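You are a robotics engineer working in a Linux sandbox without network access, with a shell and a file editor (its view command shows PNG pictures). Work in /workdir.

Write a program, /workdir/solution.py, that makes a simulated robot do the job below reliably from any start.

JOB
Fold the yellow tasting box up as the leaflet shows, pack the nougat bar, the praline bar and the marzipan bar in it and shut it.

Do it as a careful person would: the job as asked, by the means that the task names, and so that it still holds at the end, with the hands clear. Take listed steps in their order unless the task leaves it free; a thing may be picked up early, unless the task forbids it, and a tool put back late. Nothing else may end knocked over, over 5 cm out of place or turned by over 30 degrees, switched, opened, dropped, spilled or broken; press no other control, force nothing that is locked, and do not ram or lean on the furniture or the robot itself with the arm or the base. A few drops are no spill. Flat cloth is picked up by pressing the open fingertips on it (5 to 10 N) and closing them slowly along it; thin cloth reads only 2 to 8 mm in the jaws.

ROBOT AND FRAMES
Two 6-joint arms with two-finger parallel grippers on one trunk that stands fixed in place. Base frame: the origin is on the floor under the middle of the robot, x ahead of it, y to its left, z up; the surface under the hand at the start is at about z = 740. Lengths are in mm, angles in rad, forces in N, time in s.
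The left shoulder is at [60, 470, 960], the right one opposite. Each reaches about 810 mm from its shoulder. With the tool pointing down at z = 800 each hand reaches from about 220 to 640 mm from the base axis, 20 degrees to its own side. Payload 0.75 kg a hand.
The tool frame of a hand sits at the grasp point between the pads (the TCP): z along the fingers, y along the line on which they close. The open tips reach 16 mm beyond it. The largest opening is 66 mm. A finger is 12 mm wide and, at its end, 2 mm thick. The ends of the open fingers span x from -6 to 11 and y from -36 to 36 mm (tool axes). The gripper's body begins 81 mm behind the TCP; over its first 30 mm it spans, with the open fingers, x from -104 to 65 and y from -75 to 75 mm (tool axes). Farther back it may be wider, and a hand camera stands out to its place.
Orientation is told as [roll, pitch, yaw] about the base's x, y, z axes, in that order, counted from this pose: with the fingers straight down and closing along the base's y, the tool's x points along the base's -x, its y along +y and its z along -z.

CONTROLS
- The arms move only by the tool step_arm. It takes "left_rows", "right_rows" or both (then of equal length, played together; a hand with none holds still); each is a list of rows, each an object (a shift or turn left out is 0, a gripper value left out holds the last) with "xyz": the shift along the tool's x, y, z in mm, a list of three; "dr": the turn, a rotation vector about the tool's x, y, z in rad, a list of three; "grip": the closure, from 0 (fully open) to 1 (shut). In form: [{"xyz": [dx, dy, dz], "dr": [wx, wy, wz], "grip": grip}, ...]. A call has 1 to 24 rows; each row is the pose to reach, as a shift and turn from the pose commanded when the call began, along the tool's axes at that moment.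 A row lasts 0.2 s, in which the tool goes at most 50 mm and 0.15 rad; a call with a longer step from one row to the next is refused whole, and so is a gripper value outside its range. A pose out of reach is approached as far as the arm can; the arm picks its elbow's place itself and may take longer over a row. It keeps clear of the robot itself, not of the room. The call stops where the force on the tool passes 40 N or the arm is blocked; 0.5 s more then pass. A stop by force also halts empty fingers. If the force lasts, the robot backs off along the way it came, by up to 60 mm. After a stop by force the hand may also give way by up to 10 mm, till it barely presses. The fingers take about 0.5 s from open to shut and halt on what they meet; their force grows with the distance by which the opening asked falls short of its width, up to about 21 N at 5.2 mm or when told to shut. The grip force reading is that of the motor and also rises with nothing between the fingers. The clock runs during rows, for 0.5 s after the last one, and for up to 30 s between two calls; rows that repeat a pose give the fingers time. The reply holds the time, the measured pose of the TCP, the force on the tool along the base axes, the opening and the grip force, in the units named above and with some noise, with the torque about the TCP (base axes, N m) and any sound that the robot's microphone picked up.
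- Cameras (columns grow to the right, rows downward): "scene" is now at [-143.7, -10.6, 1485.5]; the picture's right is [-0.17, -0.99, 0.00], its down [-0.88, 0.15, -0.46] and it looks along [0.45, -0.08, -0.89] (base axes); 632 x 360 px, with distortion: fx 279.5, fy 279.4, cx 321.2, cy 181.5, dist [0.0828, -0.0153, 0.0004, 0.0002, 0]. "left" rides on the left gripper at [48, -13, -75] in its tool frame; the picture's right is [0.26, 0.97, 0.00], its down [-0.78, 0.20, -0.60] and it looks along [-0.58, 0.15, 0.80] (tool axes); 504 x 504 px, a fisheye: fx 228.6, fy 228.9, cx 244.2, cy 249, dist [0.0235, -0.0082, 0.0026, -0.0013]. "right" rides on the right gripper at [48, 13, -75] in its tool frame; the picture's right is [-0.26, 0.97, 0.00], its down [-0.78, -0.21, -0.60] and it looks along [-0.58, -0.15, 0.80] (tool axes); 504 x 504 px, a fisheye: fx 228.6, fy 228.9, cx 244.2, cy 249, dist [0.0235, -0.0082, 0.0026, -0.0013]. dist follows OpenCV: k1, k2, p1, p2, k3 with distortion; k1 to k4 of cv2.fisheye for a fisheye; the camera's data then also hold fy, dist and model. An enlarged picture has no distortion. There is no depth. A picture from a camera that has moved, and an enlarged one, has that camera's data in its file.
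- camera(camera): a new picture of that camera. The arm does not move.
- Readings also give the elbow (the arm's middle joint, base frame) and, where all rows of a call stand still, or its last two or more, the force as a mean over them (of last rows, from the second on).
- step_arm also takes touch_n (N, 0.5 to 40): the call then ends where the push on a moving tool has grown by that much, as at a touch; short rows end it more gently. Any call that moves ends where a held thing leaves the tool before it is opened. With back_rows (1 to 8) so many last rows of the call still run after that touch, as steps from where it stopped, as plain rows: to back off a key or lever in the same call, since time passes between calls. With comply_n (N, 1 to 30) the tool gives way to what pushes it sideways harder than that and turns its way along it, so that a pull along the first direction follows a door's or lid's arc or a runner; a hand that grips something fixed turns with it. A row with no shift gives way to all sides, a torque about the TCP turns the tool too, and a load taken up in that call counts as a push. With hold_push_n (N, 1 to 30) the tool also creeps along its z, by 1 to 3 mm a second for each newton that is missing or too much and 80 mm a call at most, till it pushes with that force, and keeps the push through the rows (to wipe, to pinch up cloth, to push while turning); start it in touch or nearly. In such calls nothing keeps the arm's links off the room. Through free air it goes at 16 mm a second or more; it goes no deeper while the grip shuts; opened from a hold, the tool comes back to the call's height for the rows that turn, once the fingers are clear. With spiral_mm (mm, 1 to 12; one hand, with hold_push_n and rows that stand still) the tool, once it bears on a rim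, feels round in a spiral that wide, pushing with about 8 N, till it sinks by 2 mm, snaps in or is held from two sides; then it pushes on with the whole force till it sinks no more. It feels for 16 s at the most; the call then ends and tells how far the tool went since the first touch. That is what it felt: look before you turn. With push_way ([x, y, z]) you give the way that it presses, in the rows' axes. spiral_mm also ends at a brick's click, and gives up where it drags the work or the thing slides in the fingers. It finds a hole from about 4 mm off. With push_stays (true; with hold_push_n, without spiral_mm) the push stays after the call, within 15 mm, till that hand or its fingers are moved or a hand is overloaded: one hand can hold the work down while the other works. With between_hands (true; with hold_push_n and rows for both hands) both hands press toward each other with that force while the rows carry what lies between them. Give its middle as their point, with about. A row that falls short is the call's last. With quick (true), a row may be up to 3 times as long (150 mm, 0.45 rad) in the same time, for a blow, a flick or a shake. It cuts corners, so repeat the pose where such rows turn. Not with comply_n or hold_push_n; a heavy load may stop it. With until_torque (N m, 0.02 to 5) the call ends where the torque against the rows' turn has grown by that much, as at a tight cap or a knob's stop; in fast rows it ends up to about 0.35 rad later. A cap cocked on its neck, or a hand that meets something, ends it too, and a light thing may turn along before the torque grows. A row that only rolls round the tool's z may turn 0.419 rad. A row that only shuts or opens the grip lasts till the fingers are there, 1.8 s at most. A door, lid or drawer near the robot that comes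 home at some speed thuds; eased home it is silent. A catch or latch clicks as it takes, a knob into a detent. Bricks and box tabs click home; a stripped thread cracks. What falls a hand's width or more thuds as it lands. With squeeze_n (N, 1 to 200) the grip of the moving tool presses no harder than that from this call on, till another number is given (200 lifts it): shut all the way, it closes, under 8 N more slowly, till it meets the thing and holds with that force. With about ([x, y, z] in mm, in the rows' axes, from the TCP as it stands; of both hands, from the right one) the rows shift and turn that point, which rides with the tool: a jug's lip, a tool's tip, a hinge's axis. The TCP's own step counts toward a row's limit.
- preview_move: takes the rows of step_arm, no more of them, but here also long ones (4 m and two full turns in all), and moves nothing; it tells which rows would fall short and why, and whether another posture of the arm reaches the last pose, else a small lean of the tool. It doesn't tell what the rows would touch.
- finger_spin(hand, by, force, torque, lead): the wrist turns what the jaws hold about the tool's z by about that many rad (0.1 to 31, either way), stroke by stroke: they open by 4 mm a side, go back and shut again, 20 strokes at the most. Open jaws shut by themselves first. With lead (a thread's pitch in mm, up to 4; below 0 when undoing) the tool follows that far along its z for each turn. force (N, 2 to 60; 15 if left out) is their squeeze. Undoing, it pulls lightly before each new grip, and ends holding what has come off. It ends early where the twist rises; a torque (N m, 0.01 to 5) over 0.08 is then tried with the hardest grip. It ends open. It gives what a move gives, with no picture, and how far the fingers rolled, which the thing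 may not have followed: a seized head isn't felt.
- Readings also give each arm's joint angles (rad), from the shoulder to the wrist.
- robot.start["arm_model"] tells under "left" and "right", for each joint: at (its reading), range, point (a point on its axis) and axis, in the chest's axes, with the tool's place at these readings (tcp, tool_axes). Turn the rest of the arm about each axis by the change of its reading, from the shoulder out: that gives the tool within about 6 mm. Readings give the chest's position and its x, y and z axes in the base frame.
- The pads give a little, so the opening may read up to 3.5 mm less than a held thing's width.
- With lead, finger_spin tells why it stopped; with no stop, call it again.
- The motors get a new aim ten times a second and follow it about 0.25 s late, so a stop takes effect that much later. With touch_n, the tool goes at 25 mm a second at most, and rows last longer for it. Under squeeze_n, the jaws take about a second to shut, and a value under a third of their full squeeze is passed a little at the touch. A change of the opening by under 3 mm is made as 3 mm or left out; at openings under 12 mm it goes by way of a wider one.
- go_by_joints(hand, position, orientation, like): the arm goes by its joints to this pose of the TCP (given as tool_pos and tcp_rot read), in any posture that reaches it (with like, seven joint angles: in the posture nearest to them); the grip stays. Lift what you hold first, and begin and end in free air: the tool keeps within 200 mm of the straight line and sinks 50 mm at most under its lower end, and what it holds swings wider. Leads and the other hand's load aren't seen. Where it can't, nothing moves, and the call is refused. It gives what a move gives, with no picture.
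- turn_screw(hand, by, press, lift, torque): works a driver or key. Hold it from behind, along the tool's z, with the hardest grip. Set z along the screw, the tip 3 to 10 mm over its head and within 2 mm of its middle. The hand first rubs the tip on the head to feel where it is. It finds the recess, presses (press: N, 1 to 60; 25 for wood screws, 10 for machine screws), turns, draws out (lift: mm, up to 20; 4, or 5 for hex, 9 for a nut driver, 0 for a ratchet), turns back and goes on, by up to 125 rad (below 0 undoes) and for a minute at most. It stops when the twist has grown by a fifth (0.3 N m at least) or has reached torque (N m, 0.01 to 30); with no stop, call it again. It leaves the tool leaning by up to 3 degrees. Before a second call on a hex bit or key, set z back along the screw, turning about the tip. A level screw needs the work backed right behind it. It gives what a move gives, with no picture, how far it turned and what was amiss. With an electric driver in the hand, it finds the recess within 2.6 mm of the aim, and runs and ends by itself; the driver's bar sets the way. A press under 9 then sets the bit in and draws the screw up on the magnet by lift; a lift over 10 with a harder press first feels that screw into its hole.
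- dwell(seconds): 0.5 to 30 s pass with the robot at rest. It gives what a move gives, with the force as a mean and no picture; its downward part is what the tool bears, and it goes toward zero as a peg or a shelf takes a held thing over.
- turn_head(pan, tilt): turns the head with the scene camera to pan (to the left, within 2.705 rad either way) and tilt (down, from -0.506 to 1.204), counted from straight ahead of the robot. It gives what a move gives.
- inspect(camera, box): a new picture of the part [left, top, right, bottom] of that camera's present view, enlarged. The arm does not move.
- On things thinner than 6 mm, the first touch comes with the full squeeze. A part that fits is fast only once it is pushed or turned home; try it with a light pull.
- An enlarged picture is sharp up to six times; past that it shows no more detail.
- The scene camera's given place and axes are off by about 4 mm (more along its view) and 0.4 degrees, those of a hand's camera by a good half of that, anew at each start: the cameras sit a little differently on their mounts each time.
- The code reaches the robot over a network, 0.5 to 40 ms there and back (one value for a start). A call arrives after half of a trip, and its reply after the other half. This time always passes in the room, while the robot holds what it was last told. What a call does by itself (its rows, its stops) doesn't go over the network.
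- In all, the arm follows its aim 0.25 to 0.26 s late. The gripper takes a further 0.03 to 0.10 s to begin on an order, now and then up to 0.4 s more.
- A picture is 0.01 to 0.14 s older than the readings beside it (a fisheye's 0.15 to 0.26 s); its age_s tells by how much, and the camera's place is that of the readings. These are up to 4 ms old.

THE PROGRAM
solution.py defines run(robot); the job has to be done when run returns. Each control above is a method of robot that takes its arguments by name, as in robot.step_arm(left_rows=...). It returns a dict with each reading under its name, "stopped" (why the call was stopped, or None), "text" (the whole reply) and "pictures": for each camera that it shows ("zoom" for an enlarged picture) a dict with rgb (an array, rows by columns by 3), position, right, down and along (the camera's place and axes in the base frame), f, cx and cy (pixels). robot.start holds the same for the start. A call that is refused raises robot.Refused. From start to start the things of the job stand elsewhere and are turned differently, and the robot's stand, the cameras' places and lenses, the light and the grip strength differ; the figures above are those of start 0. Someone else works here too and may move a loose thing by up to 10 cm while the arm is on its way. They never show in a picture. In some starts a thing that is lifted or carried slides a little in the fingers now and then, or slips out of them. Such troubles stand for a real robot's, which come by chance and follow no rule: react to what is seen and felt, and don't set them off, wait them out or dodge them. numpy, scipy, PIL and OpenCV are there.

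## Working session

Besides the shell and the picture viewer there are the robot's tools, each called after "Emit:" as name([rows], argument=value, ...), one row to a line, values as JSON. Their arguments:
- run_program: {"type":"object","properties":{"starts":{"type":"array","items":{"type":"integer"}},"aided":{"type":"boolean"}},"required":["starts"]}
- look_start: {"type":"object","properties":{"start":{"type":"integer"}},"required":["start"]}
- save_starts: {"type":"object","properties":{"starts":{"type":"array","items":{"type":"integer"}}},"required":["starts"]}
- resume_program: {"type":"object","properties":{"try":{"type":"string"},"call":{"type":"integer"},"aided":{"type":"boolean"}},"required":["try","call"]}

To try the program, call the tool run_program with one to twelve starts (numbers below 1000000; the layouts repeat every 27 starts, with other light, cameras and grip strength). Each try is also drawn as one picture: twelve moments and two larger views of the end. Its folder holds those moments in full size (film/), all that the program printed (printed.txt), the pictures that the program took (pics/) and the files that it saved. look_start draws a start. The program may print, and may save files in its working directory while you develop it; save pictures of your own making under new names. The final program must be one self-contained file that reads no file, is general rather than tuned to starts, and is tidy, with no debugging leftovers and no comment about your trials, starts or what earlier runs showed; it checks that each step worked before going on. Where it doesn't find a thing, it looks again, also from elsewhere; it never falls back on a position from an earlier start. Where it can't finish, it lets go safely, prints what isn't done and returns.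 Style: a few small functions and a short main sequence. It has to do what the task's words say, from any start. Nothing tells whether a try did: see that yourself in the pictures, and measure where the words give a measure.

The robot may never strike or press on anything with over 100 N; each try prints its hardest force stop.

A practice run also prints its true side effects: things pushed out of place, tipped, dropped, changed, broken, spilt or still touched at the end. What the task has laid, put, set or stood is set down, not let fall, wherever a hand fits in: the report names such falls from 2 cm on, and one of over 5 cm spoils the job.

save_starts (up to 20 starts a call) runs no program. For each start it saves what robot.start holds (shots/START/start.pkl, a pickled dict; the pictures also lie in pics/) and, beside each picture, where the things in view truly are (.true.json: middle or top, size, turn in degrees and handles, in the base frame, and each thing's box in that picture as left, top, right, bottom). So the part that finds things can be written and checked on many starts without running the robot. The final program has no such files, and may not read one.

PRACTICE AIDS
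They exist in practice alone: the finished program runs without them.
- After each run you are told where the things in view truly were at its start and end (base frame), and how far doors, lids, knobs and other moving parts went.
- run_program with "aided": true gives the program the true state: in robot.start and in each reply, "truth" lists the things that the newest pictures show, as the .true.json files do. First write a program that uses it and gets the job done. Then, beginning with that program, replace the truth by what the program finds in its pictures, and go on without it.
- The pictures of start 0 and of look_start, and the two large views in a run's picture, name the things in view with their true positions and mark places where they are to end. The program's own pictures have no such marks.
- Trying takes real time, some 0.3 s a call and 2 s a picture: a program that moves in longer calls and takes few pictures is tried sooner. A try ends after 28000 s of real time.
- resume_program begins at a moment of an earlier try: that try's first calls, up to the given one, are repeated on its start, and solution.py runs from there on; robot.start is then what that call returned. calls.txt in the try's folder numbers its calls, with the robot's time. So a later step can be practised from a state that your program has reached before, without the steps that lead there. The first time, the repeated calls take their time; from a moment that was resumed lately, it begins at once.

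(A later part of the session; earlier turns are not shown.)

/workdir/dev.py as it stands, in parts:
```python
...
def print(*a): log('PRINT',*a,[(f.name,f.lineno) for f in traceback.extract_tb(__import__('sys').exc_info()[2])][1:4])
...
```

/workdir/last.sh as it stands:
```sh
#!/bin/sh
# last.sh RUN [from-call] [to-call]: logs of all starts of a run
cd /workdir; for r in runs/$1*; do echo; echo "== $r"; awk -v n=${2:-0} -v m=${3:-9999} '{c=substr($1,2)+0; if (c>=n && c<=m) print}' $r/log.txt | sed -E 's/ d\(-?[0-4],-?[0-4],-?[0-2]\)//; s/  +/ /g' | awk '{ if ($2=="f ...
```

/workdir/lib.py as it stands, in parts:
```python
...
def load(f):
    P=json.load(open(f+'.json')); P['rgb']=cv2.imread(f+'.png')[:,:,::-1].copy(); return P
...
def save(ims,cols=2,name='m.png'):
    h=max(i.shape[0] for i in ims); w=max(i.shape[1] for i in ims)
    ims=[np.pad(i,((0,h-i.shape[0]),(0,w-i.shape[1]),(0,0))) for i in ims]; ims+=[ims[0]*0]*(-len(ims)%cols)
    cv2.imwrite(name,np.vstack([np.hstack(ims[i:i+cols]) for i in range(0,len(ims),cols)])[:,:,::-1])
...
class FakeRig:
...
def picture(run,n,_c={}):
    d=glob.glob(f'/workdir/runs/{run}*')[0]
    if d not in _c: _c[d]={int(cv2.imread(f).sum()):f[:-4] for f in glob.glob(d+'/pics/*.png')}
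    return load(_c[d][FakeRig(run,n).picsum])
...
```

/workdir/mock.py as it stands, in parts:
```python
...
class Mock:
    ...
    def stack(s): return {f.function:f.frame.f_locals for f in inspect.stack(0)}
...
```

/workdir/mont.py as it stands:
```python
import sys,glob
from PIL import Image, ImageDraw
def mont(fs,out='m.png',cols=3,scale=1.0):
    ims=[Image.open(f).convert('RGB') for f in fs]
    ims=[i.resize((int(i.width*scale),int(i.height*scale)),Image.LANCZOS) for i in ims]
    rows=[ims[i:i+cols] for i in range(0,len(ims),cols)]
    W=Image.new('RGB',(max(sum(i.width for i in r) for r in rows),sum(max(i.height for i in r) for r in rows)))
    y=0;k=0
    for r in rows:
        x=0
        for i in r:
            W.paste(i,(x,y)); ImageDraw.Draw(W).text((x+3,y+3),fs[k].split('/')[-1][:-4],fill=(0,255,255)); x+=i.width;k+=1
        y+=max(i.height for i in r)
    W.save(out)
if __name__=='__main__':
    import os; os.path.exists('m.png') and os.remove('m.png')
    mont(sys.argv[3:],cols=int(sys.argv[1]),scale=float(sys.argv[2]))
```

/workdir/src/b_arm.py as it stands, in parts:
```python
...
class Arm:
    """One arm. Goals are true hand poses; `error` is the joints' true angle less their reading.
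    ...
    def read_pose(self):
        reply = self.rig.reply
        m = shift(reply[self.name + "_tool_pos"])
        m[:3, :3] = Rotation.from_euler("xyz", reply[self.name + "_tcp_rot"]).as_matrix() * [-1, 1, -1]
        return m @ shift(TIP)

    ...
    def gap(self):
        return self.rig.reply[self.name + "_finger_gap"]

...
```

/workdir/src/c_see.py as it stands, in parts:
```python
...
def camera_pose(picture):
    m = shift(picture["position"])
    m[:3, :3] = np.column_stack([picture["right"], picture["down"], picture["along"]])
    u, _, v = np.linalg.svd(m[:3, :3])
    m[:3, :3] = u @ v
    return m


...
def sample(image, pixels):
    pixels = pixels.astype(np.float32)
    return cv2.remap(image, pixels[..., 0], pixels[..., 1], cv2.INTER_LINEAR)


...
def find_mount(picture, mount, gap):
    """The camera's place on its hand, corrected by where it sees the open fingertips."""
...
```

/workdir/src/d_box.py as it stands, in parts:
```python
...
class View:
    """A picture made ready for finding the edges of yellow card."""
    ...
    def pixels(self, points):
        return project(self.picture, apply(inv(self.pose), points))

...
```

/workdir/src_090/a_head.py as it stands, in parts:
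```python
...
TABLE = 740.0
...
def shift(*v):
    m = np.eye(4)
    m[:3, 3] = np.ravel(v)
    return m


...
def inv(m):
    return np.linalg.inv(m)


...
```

View /workdir/runs/091_start0/film.png

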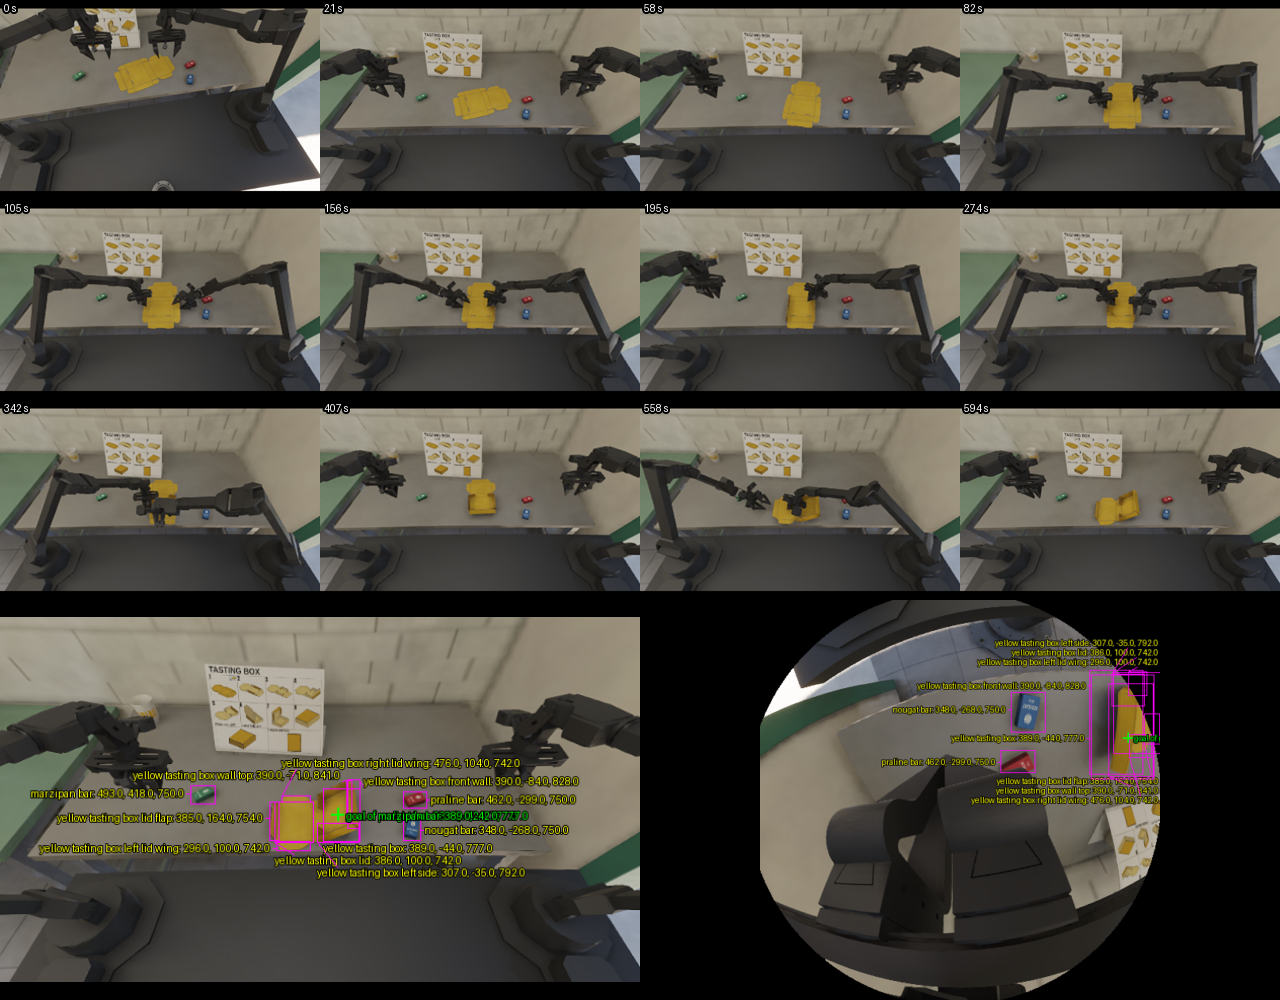

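```bash
cd /workdir && W=500 ./last.sh 091_start7 0 140; W=500 ./last.sh 091_start0 200 400;  W=500 ./last.sh 091_start10 214 600
```

```text
== runs/091_start7
 | survey 0.03 479,103,15
#18 MARK after 0 find_box t 20.5 real 17
#19 bar nougat [ 550. -270.] nou(546,-268,750,-113) pra(638,-196,750,121) mar(323,-6,750,88)
#22 put_aside marzipan
#41 slide | look l [3,3,2] 0.01 479,103,15 d(-5,-1,-1) | look r [1,8,12] 0.02 479,103,15 d(2,5,1) | survey 0.03 466,-44,18
#54 slide | look l [-2,-1,3] 0.02 466,-44,18 | look r [0,-2,0] 0.01 466,-44,18 | survey 0.03 424,-42,-38
#67 slide | look l [-2,-3,-1] 0.01 424,-42,-38 | look r [0,0,1] 0.01 424,-42,-38 | survey 0.02 409,-7,-82
#80 slide | look l [0,0,0] 0.01 409,-7,-82 | look r [-1,-2,-1] 0.02 409,-7,-82 | survey 0.02 400,4,-89
#94 bar nougat [ 549. -270.] nou(546,-268,750,-113) pra(638,-196,750,121) mar(319,388,750,125)
#96 MARK after 1 lay_out t 116.8 real 123
#96 fold_side right | look l [0,-1,1] 0.01 400,4,-89 | held (-103, 0) [-104,2,6] | look r [-2,1,-1] 0.01 400,4,-89
#104 PRINT fold_side: a move fell short: stopped in row 2 (right hand): the force on the tool passed its limit at 40 N (the readings are from after the stop); the commanded pose is now the measured one [('fold_side', 977), ('pry', 937), ('_fmove', 1608)] | survey 0.02 400,5,-89
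#115 fold_side right | look l [0,0,-1] 0.01 400,5,-89 | held (-103, 0) [-103,1,5] | look r [-1,1,0] 0.01 401,3,-89 (45,8)/(44,1)
#124 PRINT fold_side: a move fell short: stopped in row 3 (right hand): the force on the tool passed its limit at 40 N (the readings are from after the stop); the commanded pose is now the measured one [('fold_side', 977), ('pry', 938), ('_fmove', 1608)] | survey 0.03 400,4,-90
#135 fold_side right | look l [0,0,0] 0.01 400,4,-90 | held (-103, 0) [-103,1,5]

== runs/091_start0
 | peek NEAR 5 rail-dummy 196 | survey 0.03 401,13,-94 RBE=82
#202 MARK after 3 fold_ears t 327.5 real 372
#202 raise_front | look l [-1,0,1] 0.02 401,13,-94 | look r [-2,1,-3] 0.01 426,0,-91 RFE=83/90 (85,1)/(84,5) (67,-0)/(66,2) | look l [1,1,-5] 0.01 428,1,-91 tilt2 | held (-38, 22) [-43,22,0] (-3,25)/(-2,28) | peek 430,5,-90 FW=93/-0 LFE=102/87 RFE=103/86 (63,17)/(62,22) | peek NEAR 10 rail-finger 223 | survey 0.03 431,5,-90 LFE=84 RFE=83
#230 bend_inner_wall | look l [1,-1,4] 0.01 431,5,-90 FW=48 | held (-38, 22) [-40,22,4] | look r [0,0,2] 0.02 432,6,-90 | look r [0,1,1] 0.01 433,6,-87 WT=49 FW=41 | peek NEAR 14 rail-dummy 241 | survey 0.03 433,6,-87
#250 lock_front | look l [0,0,0] 0.01 433,6,-87 | held (-38, 22) [-40,23,4] | look r [1,-2,0] 0.01 433,9,-88 | look l [-1,0,-2] 0.02 433,10,-88 RFE=90 IW=110 FW=90 WT=70 RS=88 LFE=90 LS=88
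#276 TXT heard: click, click | survey 0.03 432,15,-87
#280 MARK after 4 fold_front t 457.1 real 520
#281 bar nougat [ 356. -270.] nou(348,-268,750,-109) pra(462,-299,750,-160) mar(493,418,750,-143)
#283 slide | look r [1,0,-2] 0.02 432,15,-87 WT=86 IW=93 | survey 0.03 381,-53,0 d(6,-2,1)
#297 raise_back | look r [0,-1,0] 0.00 381,-53,0 | look l [-1,0,1] 0.02 381,-55,0 IW=96 | survey 0.03 384,-54,-1 WT=83
#317 MARK after 5 fold_back t 528.7 real 595
#317 bend_on_lid left lid flap 95 (0, 162) 90 | look l [0,0,0] 0.03! 384,-54,-1 BW=39
#320 PRINT bend_on_lid: the box is not as it was [('bend_on_lid', 1129), ('land', 928), ('look', 1566)] | survey 0.03 384,-54,-1
#329 bend_on_lid left lid flap 95 (0, 162) 90 | look l [1,5,-4] 0.02 384,-54,-1 | look r [-1,-1,1] 0.00 384,-54,-1 (13,4)/(12,4) | look l [-2,-5,6] 0.01 389,-43,1 tilt35 d(2,-14,1) flap=33 BW=35 (10,3)/(14,1) (17,14)/(18,15) | peek 389,-44,1 tilt35 d(2,-13,1) flap=100/32 | survey 0.33! 0.13! 389,-44,1 tilt35 d(-16,145,-169) flap=57/43
#361 EXC [('experiment', 1637), ('steps', 1590), ('fold_lid', 1430), ('fold', 1368), ('persist', 1360), ('survey', 1570), ('survey', 719)] Trouble('the box is not found')

== runs/091_start10
 | survey 0.04 402,3,-88 RBE=83
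#214 MARK after 3 fold_ears t 344.8 real 390
#214 raise_front | look l [0,0,1] 0.02 402,3,-88 | look r [-3,-1,-2] 0.02 428,-4,-91 tilt1 (85,4)/(84,5) (68,1)/(66,2) | look l [-4,-2,-8] 0.01 428,-1,-89 tilt1 | held (-38, 22) [-45,21,-3] (-1,25)/(-2,28) | peek 428,4,-89 FW=93/0 LS=78 LFE=102/88 RFE=106/85 (64,15)/(62,22) | peek NEAR 10 rail-finger 234 | survey 0.05 428,4,-89 LFE=84 RFE=83
#241 bend_inner_wall | look l [4,1,7] 0.02 428,4,-89 FW=48 | held (-38, 22) [-40,22,4] | look r [3,-3,1] 0.02 428,5,-90 | look r [-4,-1,0] 0.02 433,6,-85 d(-7,-5,-2) BW=3 IW=50/0 WT=2/45 FW=32 | survey 0.09 430,6,-86
#258 lock_front | look l [0,0,0] 0.01 430,6,-86 IW=50/0 WT=2/45 | held (-38, 22) [-40,21,4] | look r [4,1,1] 0.02 429,7,-86 IW=50/0 WT=2/46 | look l [-3,-2,-3] 0.02 428,10,-86 tilt2 RFE=90 WT=58/70 IW=121/110 FW=91 RS=87 LFE=90 LS=87 BW=-2
#291 TXT heard: click, click | survey 0.03 426,15,-86
#296 MARK after 4 fold_front t 482.2 real 563
#297 bar nougat [ 524. -242.] nou(519,-245,750,122) pra(383,-361,750,-90) mar(400,366,750,-51)
#299 slide | look r [3,3,-1] 0.02 426,15,-86 WT=88 IW=91 | survey 0.03 379,-56,0
#313 raise_back | look r [-1,2,1] 0.01 379,-56,0 | look l [3,4,3] 0.02 379,-59,0 IW=95 | survey 0.05 378,-57,-1 WT=82/88 lid=4
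#333 MARK after 5 fold_back t 554.5 real 641
#333 bend_on_lid left lid flap 95 (0, 162) 90 | look l [-1,1,-2] 0.01 378,-57,-1 BW=39 WT=82/88 | look r [1,-2,-1] 0.00 378,-57,-1 WT=82/88 (13,4)/(12,4) | look l [0,-1,1] 0.01 380,-46,0 tilt37 d(2,-10,0) flap=23 BW=35 WT=82/88 (15,2)/(14,1) (17,14)/(18,15) | peek 380,-47,0 tilt37 d(2,-9,0) flap=98/26 WT=82/88 | survey 0.04 381,-62,1 flap=56/88 WT=82/88
#362 slide | look r [-3,1,-1] 0.01 381,-62,1 WT=82/88 | survey 0.05 365,-2,-90
#374 bend_on_lid left left lid wing 155 (30, 156) 180 | look l [0,-1,-1] 0.02 365,-2,-90 flap=56/81 IW=99/91 WT=80/88 | look r [3,-1,1] 0.03 365,-2,-90 flap=56/81 WT=80/88 IW=99/91 (13,1)/(12,4) | look l [1,1,2] 0.01 378,-13,-89 tilt35 d(-8,4,1) LLW=17 flap=56/77 IW=99/91 WT=80/88 (20,1)/(14,1) (19,7)/(18,15) (16,12)/(18,15) | peek 378,-13,-89 tilt35 d(-8,4,1) LLW=155/20 flap=56/77 WT=80/88 IW=99/91 | survey 0.03 368,-14,-90 LLW=92/114 WT=80/88
#408 bend_on_lid right right lid wing 155 (20, 160) 22 | look r [3,0,1] 0.01 368,-14,-90 LLW=92/109 IW=99/91 WT=80/88 | look l [-2,-2,-1] 0.01 368,-14,-90 LLW=92/109 WT=80/88 IW=99/91 (16,4)/(12,4) | look r [1,-2,0] 0.01 378,-2,-91 tilt34 d(-5,-1,0) RLW=20 LLW=92/109 IW=99/91 WT=80/88 (17,3)/(14,1) (19,6)/(18,15) (15,12)/(18,15) | peek 378,-1,-91 tilt34 d(-5,-2,0) RLW=160/23 LLW=92/109 IW=99/91 WT=80/88 | peek NEAR 6 finger-finger 434 | survey 0.04 365,-1,-91 d(5,2,-0) RLW=95 LLW=92/109
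#443 MARK after 6 fold_lid t 723.5 real 816
#444 bar nougat [ 524. -242.] nou(519,-245,750,122) pra(383,-361,750,-90) mar(400,366,750,-51)
#446 put_in nougat 0 | look r [-2,-2,0] 0.01 365,-1,-91 d(5,2,-0) WT=80/88 IW=99/91 | survey 0.05 366,-1,-91 LLW=92/110
#472 bar nougat [376. 1.] nou(369,-1,753,89) pra(383,-361,750,-90) mar(400,366,750,-51)
#472 put_in praline 45 | look r [0,0,0] 0.01 366,-1,-91 WT=80/88 IW=99/91 | survey 0.06 366,-1,-91 LLW=92/110
#494 put_in marzipan -45 | look l [1,1,3] 0.04 366,-1,-91 LLW=92/110 WT=80/88 IW=99/91 | survey 0.11 366,0,-91 LLW=92/110 WT=80/88
#529 MARK after 7 fill t 825.4 real 920
#529 slide | look r [0,0,-4] 0.02 366,0,-91 WT=80/88 IW=99/91 | survey 0.13 379,-54,0 WT=78/88 LLW=92/110 IW=100/91
#543 shut_lid | look r [-2,0,-4] 0.09 379,-54,0 WT=78/88 IW=100/91 LLW=92/98 | look l [4,2,0] 0.04 376,-55,0 d(5,2,0) WT=90 IW=91 flap=56/63 | look l [-3,0,-4] 0.02 375,-55,0 d(6,3,0) lid=32 BW=91 LBE=90/83 RBE=90/83 flap=56/63 | look r [-2,2,-2] 0.03 378,-57,2 lid=65 flap=53/62 LBE=90/83 RBE=90/83 | survey 0.04 376,-58,2 flap=84 lid=95
#571 MARK after 8 shut t 903.9 real 1017
```

```bash
cd /workdir && cat tr.py; python3 tr.py 091_start7 100 112 r b
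```

```text
from lib import *
def tr(run,a,b,arms='lr',box=False):
    S=pickle.load(open(glob.glob(f'runs/{run}*/state.pkl')[0],'rb'))
    for n in range(a,b):
        r=FakeRig(run,n); M=inv(r.box.pose) if box else shift(0,0,-740)
        print(n,r.reply['time_s'],*[f"{x.name[0]} {(M@x.pose())[:3,3]} aim {(M@x.aim())[:3,3]} g{x.gap():.0f} F{np.round(r.reply[x.name+'_ft_force'])}" for x in (r.left,r.right) if x.name[0] in arms],(r.reply['stopped'] or '')[:30])
if __name__=='__main__':
    tr(sys.argv[1],int(sys.argv[2]),int(sys.argv[3]),sys.argv[4],len(sys.argv)>5)
100 122.6 r [ 403.5 -101.7  242.2] aim [ 402.5 -101.9  240. ] g0 F[-0.  1. -6.] 
101 125.3 r [100.4   1.4  64.3] aim [99.6  0.5 65.4] g66 F[-8. -8.  3.] 
102 126.7 r [96.9  0.1 22.6] aim [96.6  0.5 23.4] g66 F[-1. -1.  4.] 
103 126.7 r [97.  -5.3 21.2] aim [96.8 -4.9 22. ] g66 F[-1. -1.  4.] 
104 128.0 r [95.3 -3.4 18.6] aim [93.1  0.5 11.4] g66 F[ 1. -0.  4.] stopped in row 2 (right hand):
105 128.7 r [95.4 -3.4 18.7] aim [95.3 -3.4 18.6] g66 F[0. 1. 5.] 
106 129.8 r [95.4 -3.4 18.7] aim [95.3 -3.4 18.6] g66 F[0. 0. 4.] 
107 130.6 r [95.4 -3.4 18.6] aim [95.4 -3.4 18.7] g66 F[3. 2. 4.] 
108 131.7 r [95.4 -3.4 18.6] aim [95.4 -3.4 18.7] g66 F[2. 3. 3.] 
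109 132.8 r [95.4 -3.5 18.7] aim [95.4 -3.4 18.7] g66 F[3. 2. 3.] 
110 133.9 r [105.3  -4.7  59. ] aim [104.7  -3.2  62.2] g66 F[ 8.  8. -6.] 
111 135.1 r [106.6  -5.8 100.8] aim [104.7  -3.2 103.1] g66 F[-2. -1. -6.] 
```

View /workdir/runs/091_start7/film.png

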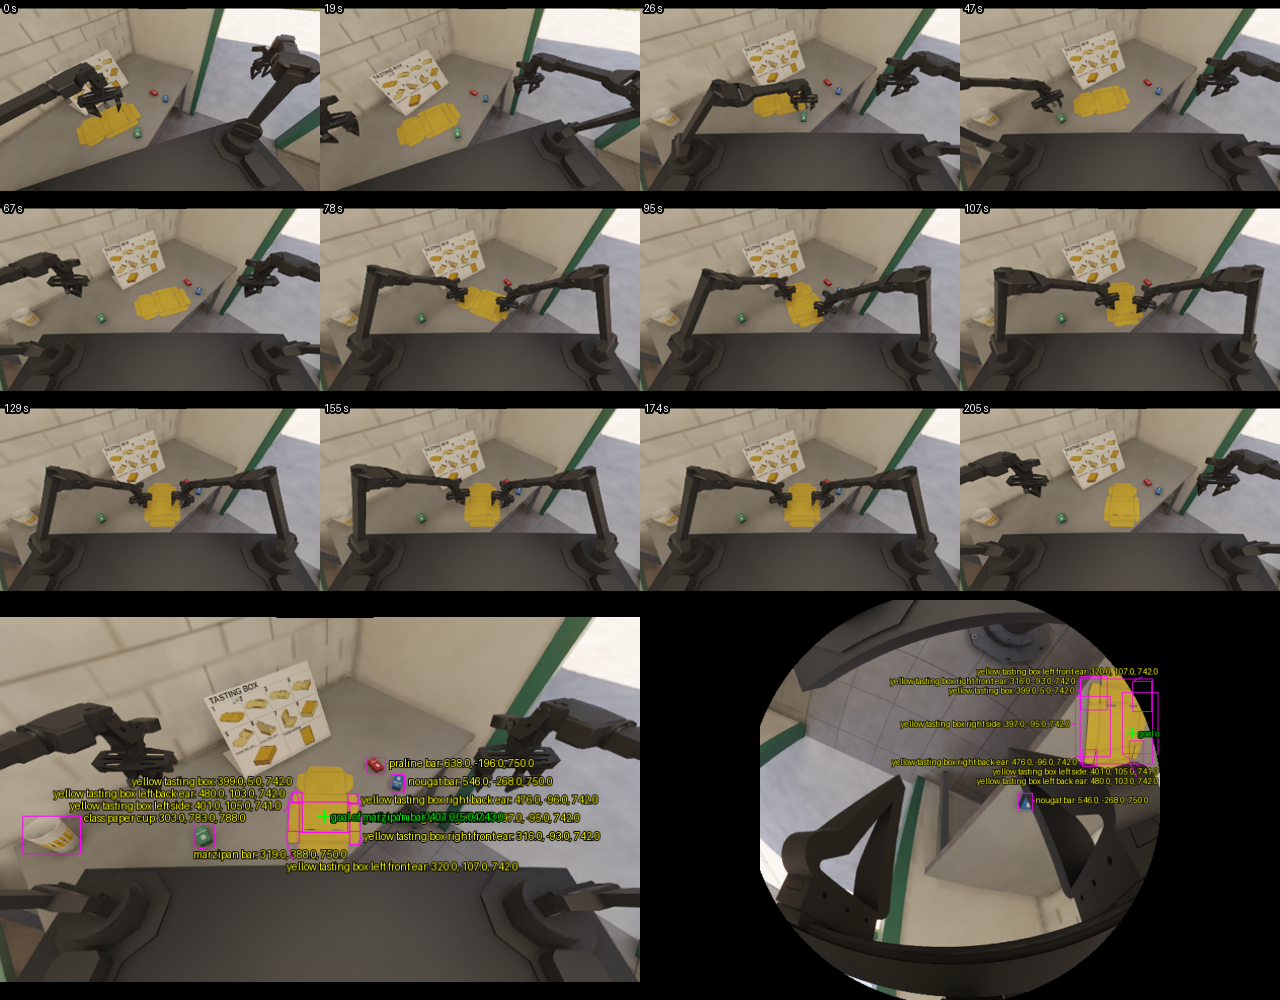

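```bash
cd /workdir && python3 tr.py 091_start7 119 126 lr b; python3 tr.py 091_start7 140 146 lr b; python3 tr.py 091_start7 159 165 lr b;  python3 tr.py 091_start9 55 62 lr b; sed -n 100,106p runs/091_start7/calls.txt; python3 - <<'E'
from lib import *
for n in 103,104,123,124: print(FakeRig('091_start7',n).reply['text'][:1500],'\n')
E
```

```text
119 144.5 l [-102.5    1.4    4.9] aim [-103.    0.    2.] g0 F[  4. -10.  21.] r [405.6 -99.  243.8] aim [404.2 -98.3 240. ] g66 F[8. 3. 3.] 
120 147.0 l [-102.6    1.4    4.9] aim [-103.    0.    2.] g0 F[  4. -10.  21.] r [101.5  -1.3  65.5] aim [99.6  0.5 65.4] g66 F[-8. -8.  2.] 
121 148.3 l [-102.6    1.4    4.9] aim [-103.    0.    2.] g0 F[ 5. -9. 21.] r [98.3 -1.5 19.7] aim [96.6  0.5 23.4] g66 F[-7. -7.  4.] 
122 148.3 l [-102.1    1.1    4.9] aim [-102.4   -0.3    2. ] g0 F[ 5. -9. 21.] r [97.5 -6.2 19.5] aim [95.8 -4.1 23.2] g66 F[-7. -7.  4.] 
123 149.4 l [-102.5    1.3    4.7] aim [-102.4   -0.3    2. ] g0 F[ 5. -8. 17.] r [94.4 -2.5 18.7] aim [93.1  0.5 11.4] g66 F[-22. -21.  23.] 
124 150.3 l [-102.3    1.     4.8] aim [-102.4   -0.3    2. ] g0 F[ 1. -1.  4.] r [94.6 -2.5 18.5] aim [86.6  0.5  7.4] g66 F[1. 1. 5.] stopped in row 3 (right hand):
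125 151.1 l [-102.2    1.1    4.8] aim [-102.3    1.     4.8] g0 F[1. 0. 4.] r [94.6 -2.5 18.5] aim [94.6 -2.5 18.5] g66 F[ 2. -0.  5.] 
140 169.5 l [-103.3    1.1    5.2] aim [-103.   -0.    2.] g0 F[ 2. -8. 18.] r [103.   -1.2  63.8] aim [99.6  0.5 65.4] g66 F[-8. -7.  2.] 
141 170.8 l [-103.3    1.1    5.2] aim [-103.   -0.    2.] g0 F[ 3. -7. 18.] r [98.2 -2.4 19.7] aim [96.6  0.5 23.4] g66 F[-7. -8.  4.] 
142 170.8 l [-102.1    0.9    5.2] aim [-101.8   -0.2    2. ] g0 F[ 3. -7. 18.] r [101.1  -3.4  19.8] aim [99.6 -0.4 23.4] g66 F[-7. -8.  4.] 
143 172.1 l [-102.3    0.8    5.1] aim [-101.8   -0.2    2. ] g0 F[ 1. -0.  3.] r [97.1 -0.1 18.5] aim [93.1  0.5 11.4] g66 F[0. 0. 4.] stopped in row 2 (right hand):
144 172.8 l [-102.2    0.8    5.1] aim [-102.3    0.8    5.1] g0 F[ 2. -2.  3.] r [97.1 -0.2 18.6] aim [97.1 -0.1 18.5] g66 F[0. 2. 4.] 
145 174.0 l [-102.2    0.8    5.1] aim [-102.3    0.8    5.1] g0 F[ 1. -1.  5.] r [97.1 -0.2 18.6] aim [97.1 -0.1 18.5] g66 F[0. 1. 3.] 
159 191.2 l [-103.7    2.6    4.8] aim [-103.   -0.    2.] g0 F[  7. -11.  18.] r [102.5  -0.3  62.9] aim [99.6  0.5 65.4] g66 F[-8. -8.  2.] 
160 192.5 l [-103.7    2.6    4.8] aim [-103.   -0.    2.] g0 F[  6. -11.  18.] r [98.5  0.9 21. ] aim [96.6  0.5 23.4] g66 F[-2. -3.  3.] 
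161 192.5 l [-103.4    2.5    4.8] aim [-102.7   -0.1    2. ] g0 F[  6. -11.  18.] r [98.8 -2.6 21. ] aim [97.  -3.  23.4] g66 F[-2. -3.  3.] 
162 193.6 l [-104.2    2.9    4.5] aim [-102.7   -0.1    2. ] g0 F[  7. -11.  16.] r [96.  -0.4 18.5] aim [93.1  0.5 11.4] g66 F[-22. -23.  23.] 
163 194.2 l [-103.8    2.6    4.6] aim [-102.7   -0.1    2. ] g0 F[ 2. -0.  4.] r [96.3 -0.6 18.4] aim [86.6  0.5  7.4] g66 F[-1. -1.  5.] stopped in row 1 (right hand):
164 194.9 l [-103.8    2.7    4.6] aim [-103.8    2.6    4.6] g0 F[ 1. -1.  4.] r [96.4 -0.6 18.4] aim [96.3 -0.6 18.4] g66 F[ 0. -0.  5.] 
55 62.9 l [-101.2    1.4    8.1] aim [-103.    0.    2.] g0 F[  7. -12.  21.] r [102.2  -2.1  64.2] aim [99.6  0.5 65.4] g66 F[-8. -7.  3.] 
56 64.2 l [-101.2    1.4    8.1] aim [-103.    0.    2.] g0 F[  8. -11.  21.] r [98.3 -0.3 20. ] aim [96.6  0.5 23.4] g66 F[-3. -3.  4.] 
57 64.2 l [-103.6    2.3    8.1] aim [-105.4    0.8    2. ] g0 F[  8. -11.  21.] r [94.7 -1.2 18.8] aim [93.  -0.4 22.1] g66 F[-3. -3.  4.] 
58 65.2 l [-103.7    2.3    8.1] aim [-105.4    0.8    2. ] g0 F[  8. -11.  20.] r [94.2 -0.6 11.3] aim [93.1  0.5 11.4] g66 F[-1. -1.  9.] 
59 66.8 l [-104.7    2.2    7.9] aim [-105.4    0.8    2. ] g0 F[  7. -10.  22.] r [86.7  0.7 11.6] aim [86.6  0.5  7.4] g66 F[-10. -24.  17.] 
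60 68.9 l [-106.4    2.1    8.1] aim [-105.4    0.8    2. ] g0 F[ 6. -6. 24.] r [85.  -3.2 12.4] aim [86.6  0.5 15.4] g66 F[ 1. -9. -8.] 
61 74.3 l [-107.     2.3    8.2] aim [-105.4    0.8    2. ] g0 F[ 5. -8. 22.] r [ 52.1  -3.1 122.7] aim [77.9  0.5 66.2] g66 F[9. 1. 6.] 
100 122.6 s step_arm
101 125.3 s step_arm
102 126.7 s step_arm
103 126.7 s camera
104 128.0 s step_arm
105 128.7 s step_arm
106 129.8 s step_arm
time_s: 126.7
left_tool_pos: [400.4, 113.1, 756.3]
left_tcp_rot: [-0.288, -0.044, -0.083]
left_ft_force: [9.9, -12.8, 19.6]
left_moment: [-0.15, 0.37, 0.08]
left_finger_gap: 0.0
left_finger_force: 20.9
left_joint angles: [0.728, 0.679, 0.0, 1.658, 0.353, 0.627, 0.368]
left_elbow: [234.9, 314.0, 1155.9]
right_tool_pos: [400.4, -102.1, 766.9]
right_tcp_rot: [0.279, 0.024, 0.026]
right_ft_force: [-1.3, -1.0, 3.6]
right_moment: [-0.19, 0.18, 0.11]
right_finger_gap: 65.7
right_finger_force: 0.1
right_joint angles: [0.735, 0.695, 0.0, 1.576, 0.342, 0.735, 0.471]
right_elbow: [236.1, -310.9, 1152.0]
right joints allow a turn about the tool's z of: [2.618, -3.491]
chest position: [-0.3, -0.1, 960.0]
chest axes: [[1.0, 0.0, 0.0002], [0.0, 1.0, 0.0002], [-0.0002, -0.0002, 1.0]]
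head pan, tilt: [-0.002, 0.902] 

time_s: 128.0
left_tool_pos: [400.3, 113.2, 756.2]
left_tcp_rot: [-0.286, -0.043, -0.086]
left_ft_force: [0.6, 0.1, 4.0]
left_moment: [-0.03, -0.09, -0.01]
left_finger_gap: 0.0
left_finger_force: 21.3
left_joint angles: [0.728, 0.679, 0.0, 1.658, 0.351, 0.625, 0.367]
left_elbow: [234.9, 314.0, 1155.9]
right_tool_pos: [402.4, -100.5, 764.2]
right_tcp_rot: [0.278, 0.039, 0.023]
right_ft_force: [0.7, -0.2, 4.3]
right_moment: [-0.23, -0.14, -0.05]
right_finger_gap: 65.7
right_finger_force: 0.0
right_joint angles: [0.731, 0.712, 0.0, 1.553, 0.347, 0.752, 0.473]
right_elbow: [239.2, -309.2, 1148.2]
right joints allow a turn about the tool's z of: [2.443, -3.491]
chest position: [-0.4, 0.1, 960.0]
chest axes: [[1.0, 0.0001, 0.0004], [-0.0001, 1.0, 0.0], [-0.0004, 0.0, 1.0]]
head pan, tilt: [-0.002, 0.902]
stops so far: 1, the hardest at 40 N
stopped in row 2 (right hand): the force on the tool passed its limit at 40 N (the readings are from after the stop); the commanded pose is now the measured one 

time_s: 149.4
left_tool_pos: [400.3, 112.8, 756.2]
left_tcp_rot: [-0.286, -0.044, -0.095]
left_ft_force: [5.0, -8.3, 17.1]
left_moment: [-0.28, 0.06, 0.25]
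left_finger_gap: 0.0
left_finger_force: 20.9
left_joint angles: [0.728, 0.681, 0.0, 1.655, 0.353, 0.63, 0.358]
left_elbow: [236.0, 314.0, 1155.0]
right_tool_pos: [403.1, -100.3, 764.5]
right_tcp_rot: [0.272, 0.033, 0.023]
right_ft_force: [-22.2, -21.4, 23.2]
right_moment: [-0.83, -0.1, -0.43]
right_finger_gap: 66.1
right_finger_force: 0.7
right_joint angles: [0.733, 0.714, 0.0, 1.55, 0.335, 0.752, 0.483]
right_elbow: [239.0, -308.0, 1148.1]
right joints allow a turn about the tool's z of: [2.618, -3.491]
chest position: [-0.8, -0.3, 960.0]
chest axes: [[1.0, 0.0, 0.0008], [0.0, 1.0, 0.0004], [-0.0008, -0.0004, 1.0]]
head pan, tilt: [-0.002, 0.902]
stops so far: 1, the hardest at 40 N 

time_s: 150.3
left_tool_pos: [400.0, 112.6, 756.3]
left_tcp_rot: [-0.286, -0.044, -0.095]
left_ft_force: [0.8, -1.1, 4.3]
left_moment: [-0.03, -0.06, -0.01]
left_finger_gap: 0.0
left_finger_force: 21.0
left_joint angles: [0.728, 0.681, 0.0, 1.655, 0.353, 0.63, 0.358]
left_elbow: [236.1, 314.1, 1155.9]
right_tool_pos: [403.1, -100.5, 764.3]
right_tcp_rot: [0.271, 0.037, 0.019]
right_ft_force: [1.0, 1.4, 5.3]
right_moment: [-0.33, -0.18, -0.09]
right_finger_gap: 66.1
right_finger_force: 0.1
right_joint angles: [0.733, 0.714, 0.0, 1.548, 0.337, 0.757, 0.487]
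right_elbow: [240.0, -308.1, 1148.1]
right joints allow a turn about the tool's z of: [2.443, -3.491]
chest position: [-0.4, 0.1, 960.0]
chest axes: [[1.0, 0.0001, 0.0004], [-0.0001, 1.0, 0.0], [-0.0004, 0.0, 1.0]]
head pan, tilt: [-0.002, 0.902]
stops so far: 2, the hardest at 40 N
stopped in row 3 (right hand): the force on the tool passed its limit at 40 N (the readings are from after the stop); the commanded pose is now the measured one 
```

```bash
cd /workdir && ls shots; python3 - <<'E'
from lib import *
for k in sorted(map(int,os.listdir('shots'))) if (os:=__import__('os')) else 0:
    s=pickle.load(open(f'shots/{k}/start.pkl','rb'))
    rig=SimpleNamespace(reply=s); o=[]
    for n in 'left','right':
        a=Arm(rig,n); P=s['pictures'][n]; m0=inv(a.read_pose())@camera_pose(P); m=find_mount(P,m0,a.gap()); o+=[m0[:3,3],m[:3,3]]
    print(k,*o,s['right_tool_pos'],s['head pan, tilt'])
E
python3 mont.py 3 0.75 $(for i in 0 1 2 3 4 5 6 7 8 9 10 11 12 13; do echo shots/$i/pics/000_scene.png; done)
```

```text
0
1
10
11
12
13
2
3
4
5
6
7
8
9
0 [ 43.6 -13.8 -90.5] [ 44.8 -10.3 -89.5] [ 45.1  11.9 -91.3] [ 44.   14.8 -95.9] [337.2, -107.3, 1000.2] [-0.166, 1.093]
1 [ 43.6 -13.8 -90.6] [ 40.8 -12.5 -88.5] [ 44.8  12.1 -91.6] [ 41.3  13.6 -86.3] [270.8, -103.4, 1067.0] [-0.255, 0.941]
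2 [ 43.5 -14.1 -90.3] [ 44.4 -13.2 -87.2] [ 44.9  11.7 -91.4] [ 46.4  13.5 -91.4] [308.7, -173.4, 1071.8] [0.072, 0.768]
3 [ 43.5 -14.1 -90.5] [ 44.8 -13.  -92.4] [ 45.2  12.2 -91.1] [ 44.3  11.8 -90.5] [443.5, -341.7, 991.9] [0.283, 0.871]
4 [ 43.6 -14.3 -90.7] [ 44.  -12.9 -91.9] [ 45.   11.8 -91.4] [ 44.3  12.7 -93.4] [431.8, -289.6, 995.0] [-0.23, 0.789]
5 [ 43.9 -13.8 -90.5] [ 41.8 -12.5 -92.1] [ 44.8  11.9 -91.2] [ 42.    9.9 -89.6] [336.1, -309.7, 978.7] [-0.236, 1.002]
6 [ 43.5 -13.9 -90.6] [ 48.5 -11.5 -91.7] [ 45.   11.8 -91.1] [ 42.3  12.3 -87.9] [354.9, -221.8, 1047.2] [-0.014, 0.815]
7 [ 43.7 -14.  -90.6] [ 47.1 -13.1 -90.1] [ 44.8  11.8 -91.2] [ 44.6  10.4 -88.9] [312.9, -731.1, 1017.6] [-0.314, 0.822]
8 [ 43.4 -14.  -90.5] [ 45.8 -12.9 -90.9] [ 44.9  11.9 -91.2] [ 43.8  11.7 -93.1] [367.2, -200.2, 1007.9] [-0.154, 0.822]
9 [ 43.6 -14.1 -90.6] [ 42.2 -12.7 -87. ] [ 44.9  11.7 -91.2] [ 46.1  16.1 -90.7] [405.7, -338.9, 1064.4] [-0.086, 0.935]
10 [ 43.5 -14.  -90.5] [ 43.8 -13.4 -91.5] [ 44.7  12.1 -91.5] [ 44.2  11.6 -91.7] [322.9, -144.4, 999.3] [-0.15, 0.768]
11 [ 43.7 -14.1 -90.3] [ 45.5 -12.1 -88.2] [ 44.9  12.1 -91.5] [ 43.1  10.6 -93.5] [333.3, -121.0, 1033.2] [-0.209, 0.976]
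12 [ 43.6 -14.  -90.6] [ 39.7 -11.2 -83.9] [ 45.1  12.2 -91.5] [ 47.   10.7 -95.2] [332.2, -122.8, 986.4] [-0.108, 0.724]
13 [ 43.4 -14.  -90.6] [ 44.4 -13.1 -93.7] [ 45.   11.7 -91.6] [ 42.2  11.9 -88.8] [348.0, -232.1, 1047.4] [-0.403, 0.937]
```

View /workdir/m.png

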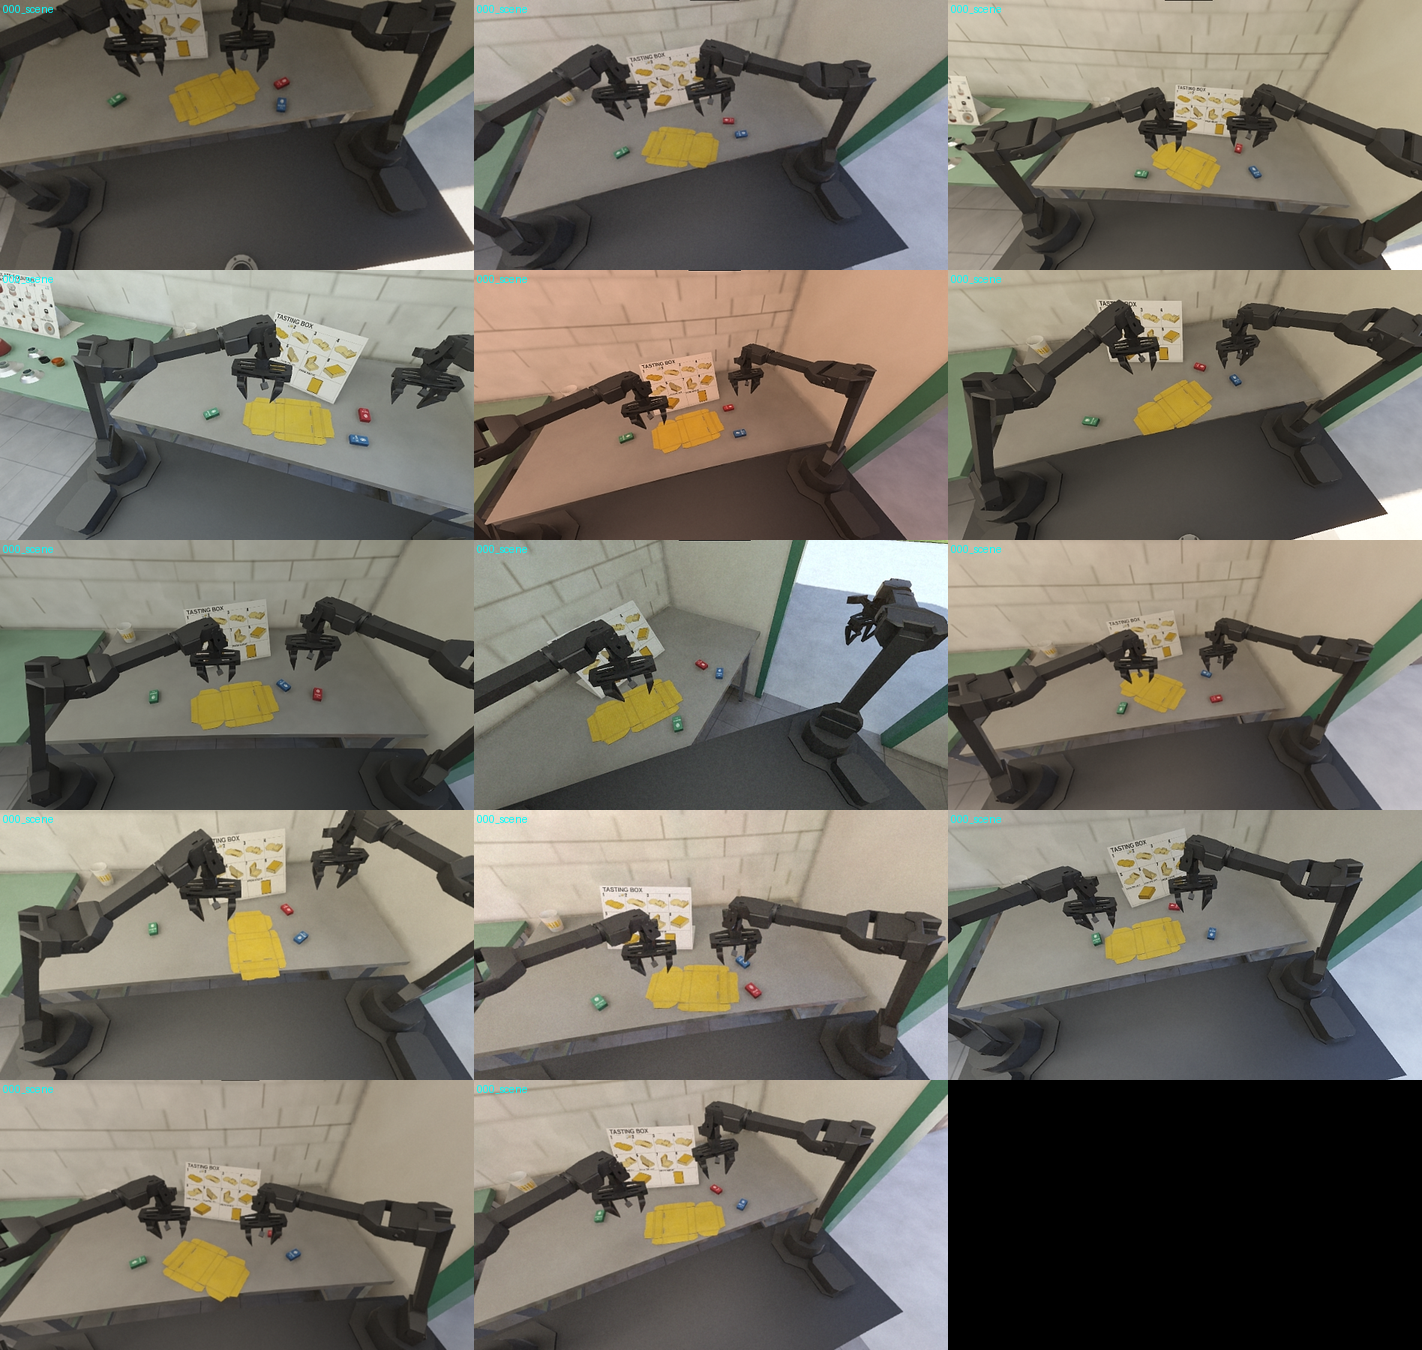

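```bash
cd /workdir && python3 tr.py 091_start7 44 51 lr;  python3 tr.py 091_start7 83 90 lr; python3 tr.py 091_start9 37 44 lr; cat > t13.py <<'E'
from lib import *
ims=[]
for run,n in ('091_start7',94),('091_start7',19):
    P=picture(run,n); r=FakeRig(run,n); v=View(P,shift(r.lift*Z)@camera_pose(P))
    x,y,z=np.mgrid[900:150:-2,640:-640:-2,TABLE:TABLE+1][...,0]
    im=sample(P['rgb'],v.pixels(np.stack([x,y,z],-1))); im[(x%100==0)|(y%100==0)]//=2; im[(y==0)|(x==400)]=(255,0,0)
    ims.append(im); print(r.lift,np.degrees(r.right.error),np.degrees(r.left.error))
ims+=[cv2.imread(f'runs/091_start7/v{n:03d}.jpg')[:,:,::-1] for n in (103,45)]
save(ims)
E
python3 t13.py
```

```text
44 54.7 l [416.2 288.3  59. ] aim [416.5 287.8  59.1] g0 F[-7.  2.  4.] r [435.7  -0.   52.9] aim [437.3   1.1  57. ] g0 F[-10. -12.   3.] 
45 54.7 l [416.2 288.3  59. ] aim [416.5 287.8  59.1] g0 F[-7.  2.  4.] r [437.    8.1  65.4] aim [438.6   9.2  69.5] g0 F[-10. -12.   3.] 
46 56.6 l [415.1 291.3   3.9] aim [416.2 288.8   2. ] g0 F[-1. -2. 23.] r [440.1   9.4  13.2] aim [441.5   8.5   2. ] g0 F[-11.  -6.  24.] 
47 59.8 l [392.4 137.2   3.1] aim [394.  136.4   2. ] g0 F[-6. 13. 19.] r [ 426.6 -155.6   11.6] aim [ 418.2 -147.4    2. ] g0 F[ 6.  9. 14.] 
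48 60.5 l [392.3 137.5   3.1] aim [394.  136.4   2. ] g0 F[-1. -4. 19.] r [ 426.7 -155.3   11.6] aim [ 418.2 -147.4    2. ] g0 F[-5. -8. 14.] 
49 61.2 l [392.2 137.6   3.1] aim [394.  136.4   2. ] g0 F[ 0. -4. 18.] r [ 426.6 -155.1   11.7] aim [ 418.2 -147.4    2. ] g0 F[-2. -6. 11.] 
50 62.0 l [392.2 137.6   3.1] aim [394.  136.4   2. ] g0 F[ 0. -6. 19.] r [ 426.6 -155.1   11.7] aim [ 418.2 -147.4    2. ] g0 F[-2. -6. 12.] 
83 107.2 l [352.   50.6  56.5] aim [353.3  49.7  57.1] g0 F[-6.  8.  3.] r [332.8 -84.4  55.5] aim [331.  -84.1  57. ] g0 F[-6. -8.  4.] 
84 107.2 l [352.   50.6  56.5] aim [353.3  49.7  57.1] g0 F[-6.  8.  3.] r [331.7 -86.3  54.3] aim [329.9 -86.   55.8] g0 F[-6. -8.  4.] 
85 108.8 l [353.1  54.5   4.9] aim [354.6  51.7   2. ] g0 F[ 0. -4. 22.] r [335.8 -82.4  12. ] aim [334.6 -83.5   2. ] g0 F[-2. -2. 32.] 
86 109.7 l [339.8  56.2   5.1] aim [342.1  51.6   2. ] g0 F[11. -2.  8.] r [323.9 -81.7  12. ] aim [320.  -82.6   2. ] g0 F[13.  2. 13.] 
87 110.5 l [342.8  60.3   5.3] aim [343.9  55.    2. ] g0 F[  0. -12.   6.] r [321.6 -77.4  11.9] aim [317.3 -78.4   2. ] g0 F[ -1. -11.  22.] 
88 111.3 l [345.4  63.8   4.9] aim [345.8  58.4   2. ] g0 F[  2. -13.   8.] r [320.9 -73.7  12.3] aim [314.7 -74.    2. ] g0 F[ -2. -14.  25.] 
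89 112.0 l [348.5  67.6   5. ] aim [347.9  61.7   2. ] g0 F[  2. -10.   9.] r [320.  -69.2  12.4] aim [312.3 -69.5   2. ] g0 F[ -2. -18.  26.] 
37 45.0 l [316.9  51.5  56.7] aim [315.8  51.6  57.6] g0 F[-6.  8.  3.] r [312.8 -81.7  54.9] aim [314.6 -79.8  57. ] g0 F[-6. -8.  3.] 
38 45.0 l [316.9  51.5  56.7] aim [315.8  51.6  57.6] g0 F[-6.  8.  3.] r [313.7 -81.7  55.1] aim [315.6 -79.8  57.2] g0 F[-6. -8.  3.] 
39 46.6 l [314.3  47.3   6.3] aim [314.   47.6   2. ] g0 F[ 3. -8. 15.] r [311.7 -84.8   4.1] aim [313.3 -82.6   2. ] g0 F[ 4.  5. 16.] 
40 47.5 l [311.3  67.1   6. ] aim [309.5  63.9   2. ] g0 F[  6. -13.   6.] r [308.6 -69.8   4. ] aim [310.5 -66.1   2. ] g0 F[ -3. -13.  18.] 
41 48.2 l [311.3  66.6   6.4] aim [309.6  64.2   2. ] g0 F[0. 0. 4.] r [308.6 -69.7   3.9] aim [310.4 -65.8   2. ] g0 F[-0.  2. 20.] 
42 49.1 l [311.6  65.7   6.6] aim [309.7  64.5   2. ] g0 F[ 1. -2.  3.] r [308.5 -69.7   3.9] aim [310.3 -65.5   2. ] g0 F[-4. -4. 21.] 
43 49.8 l [312.   66.    6.4] aim [309.9  64.7   2. ] g0 F[ 3. -4.  3.] r [308.5 -69.7   4. ] aim [310.1 -65.3   2. ] g0 F[-5. -6. 18.] 
-3.6749382383168268 [ 0.  -1.7  1.3  1.3 -2.1 -0.1] [-0.6 -0.2 -0.2  1.6  0.5  2.7]
-3.3930552466613335 [0. 0. 0. 0. 0. 0.] [0. 0. 0. 0. 0. 0.]
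```

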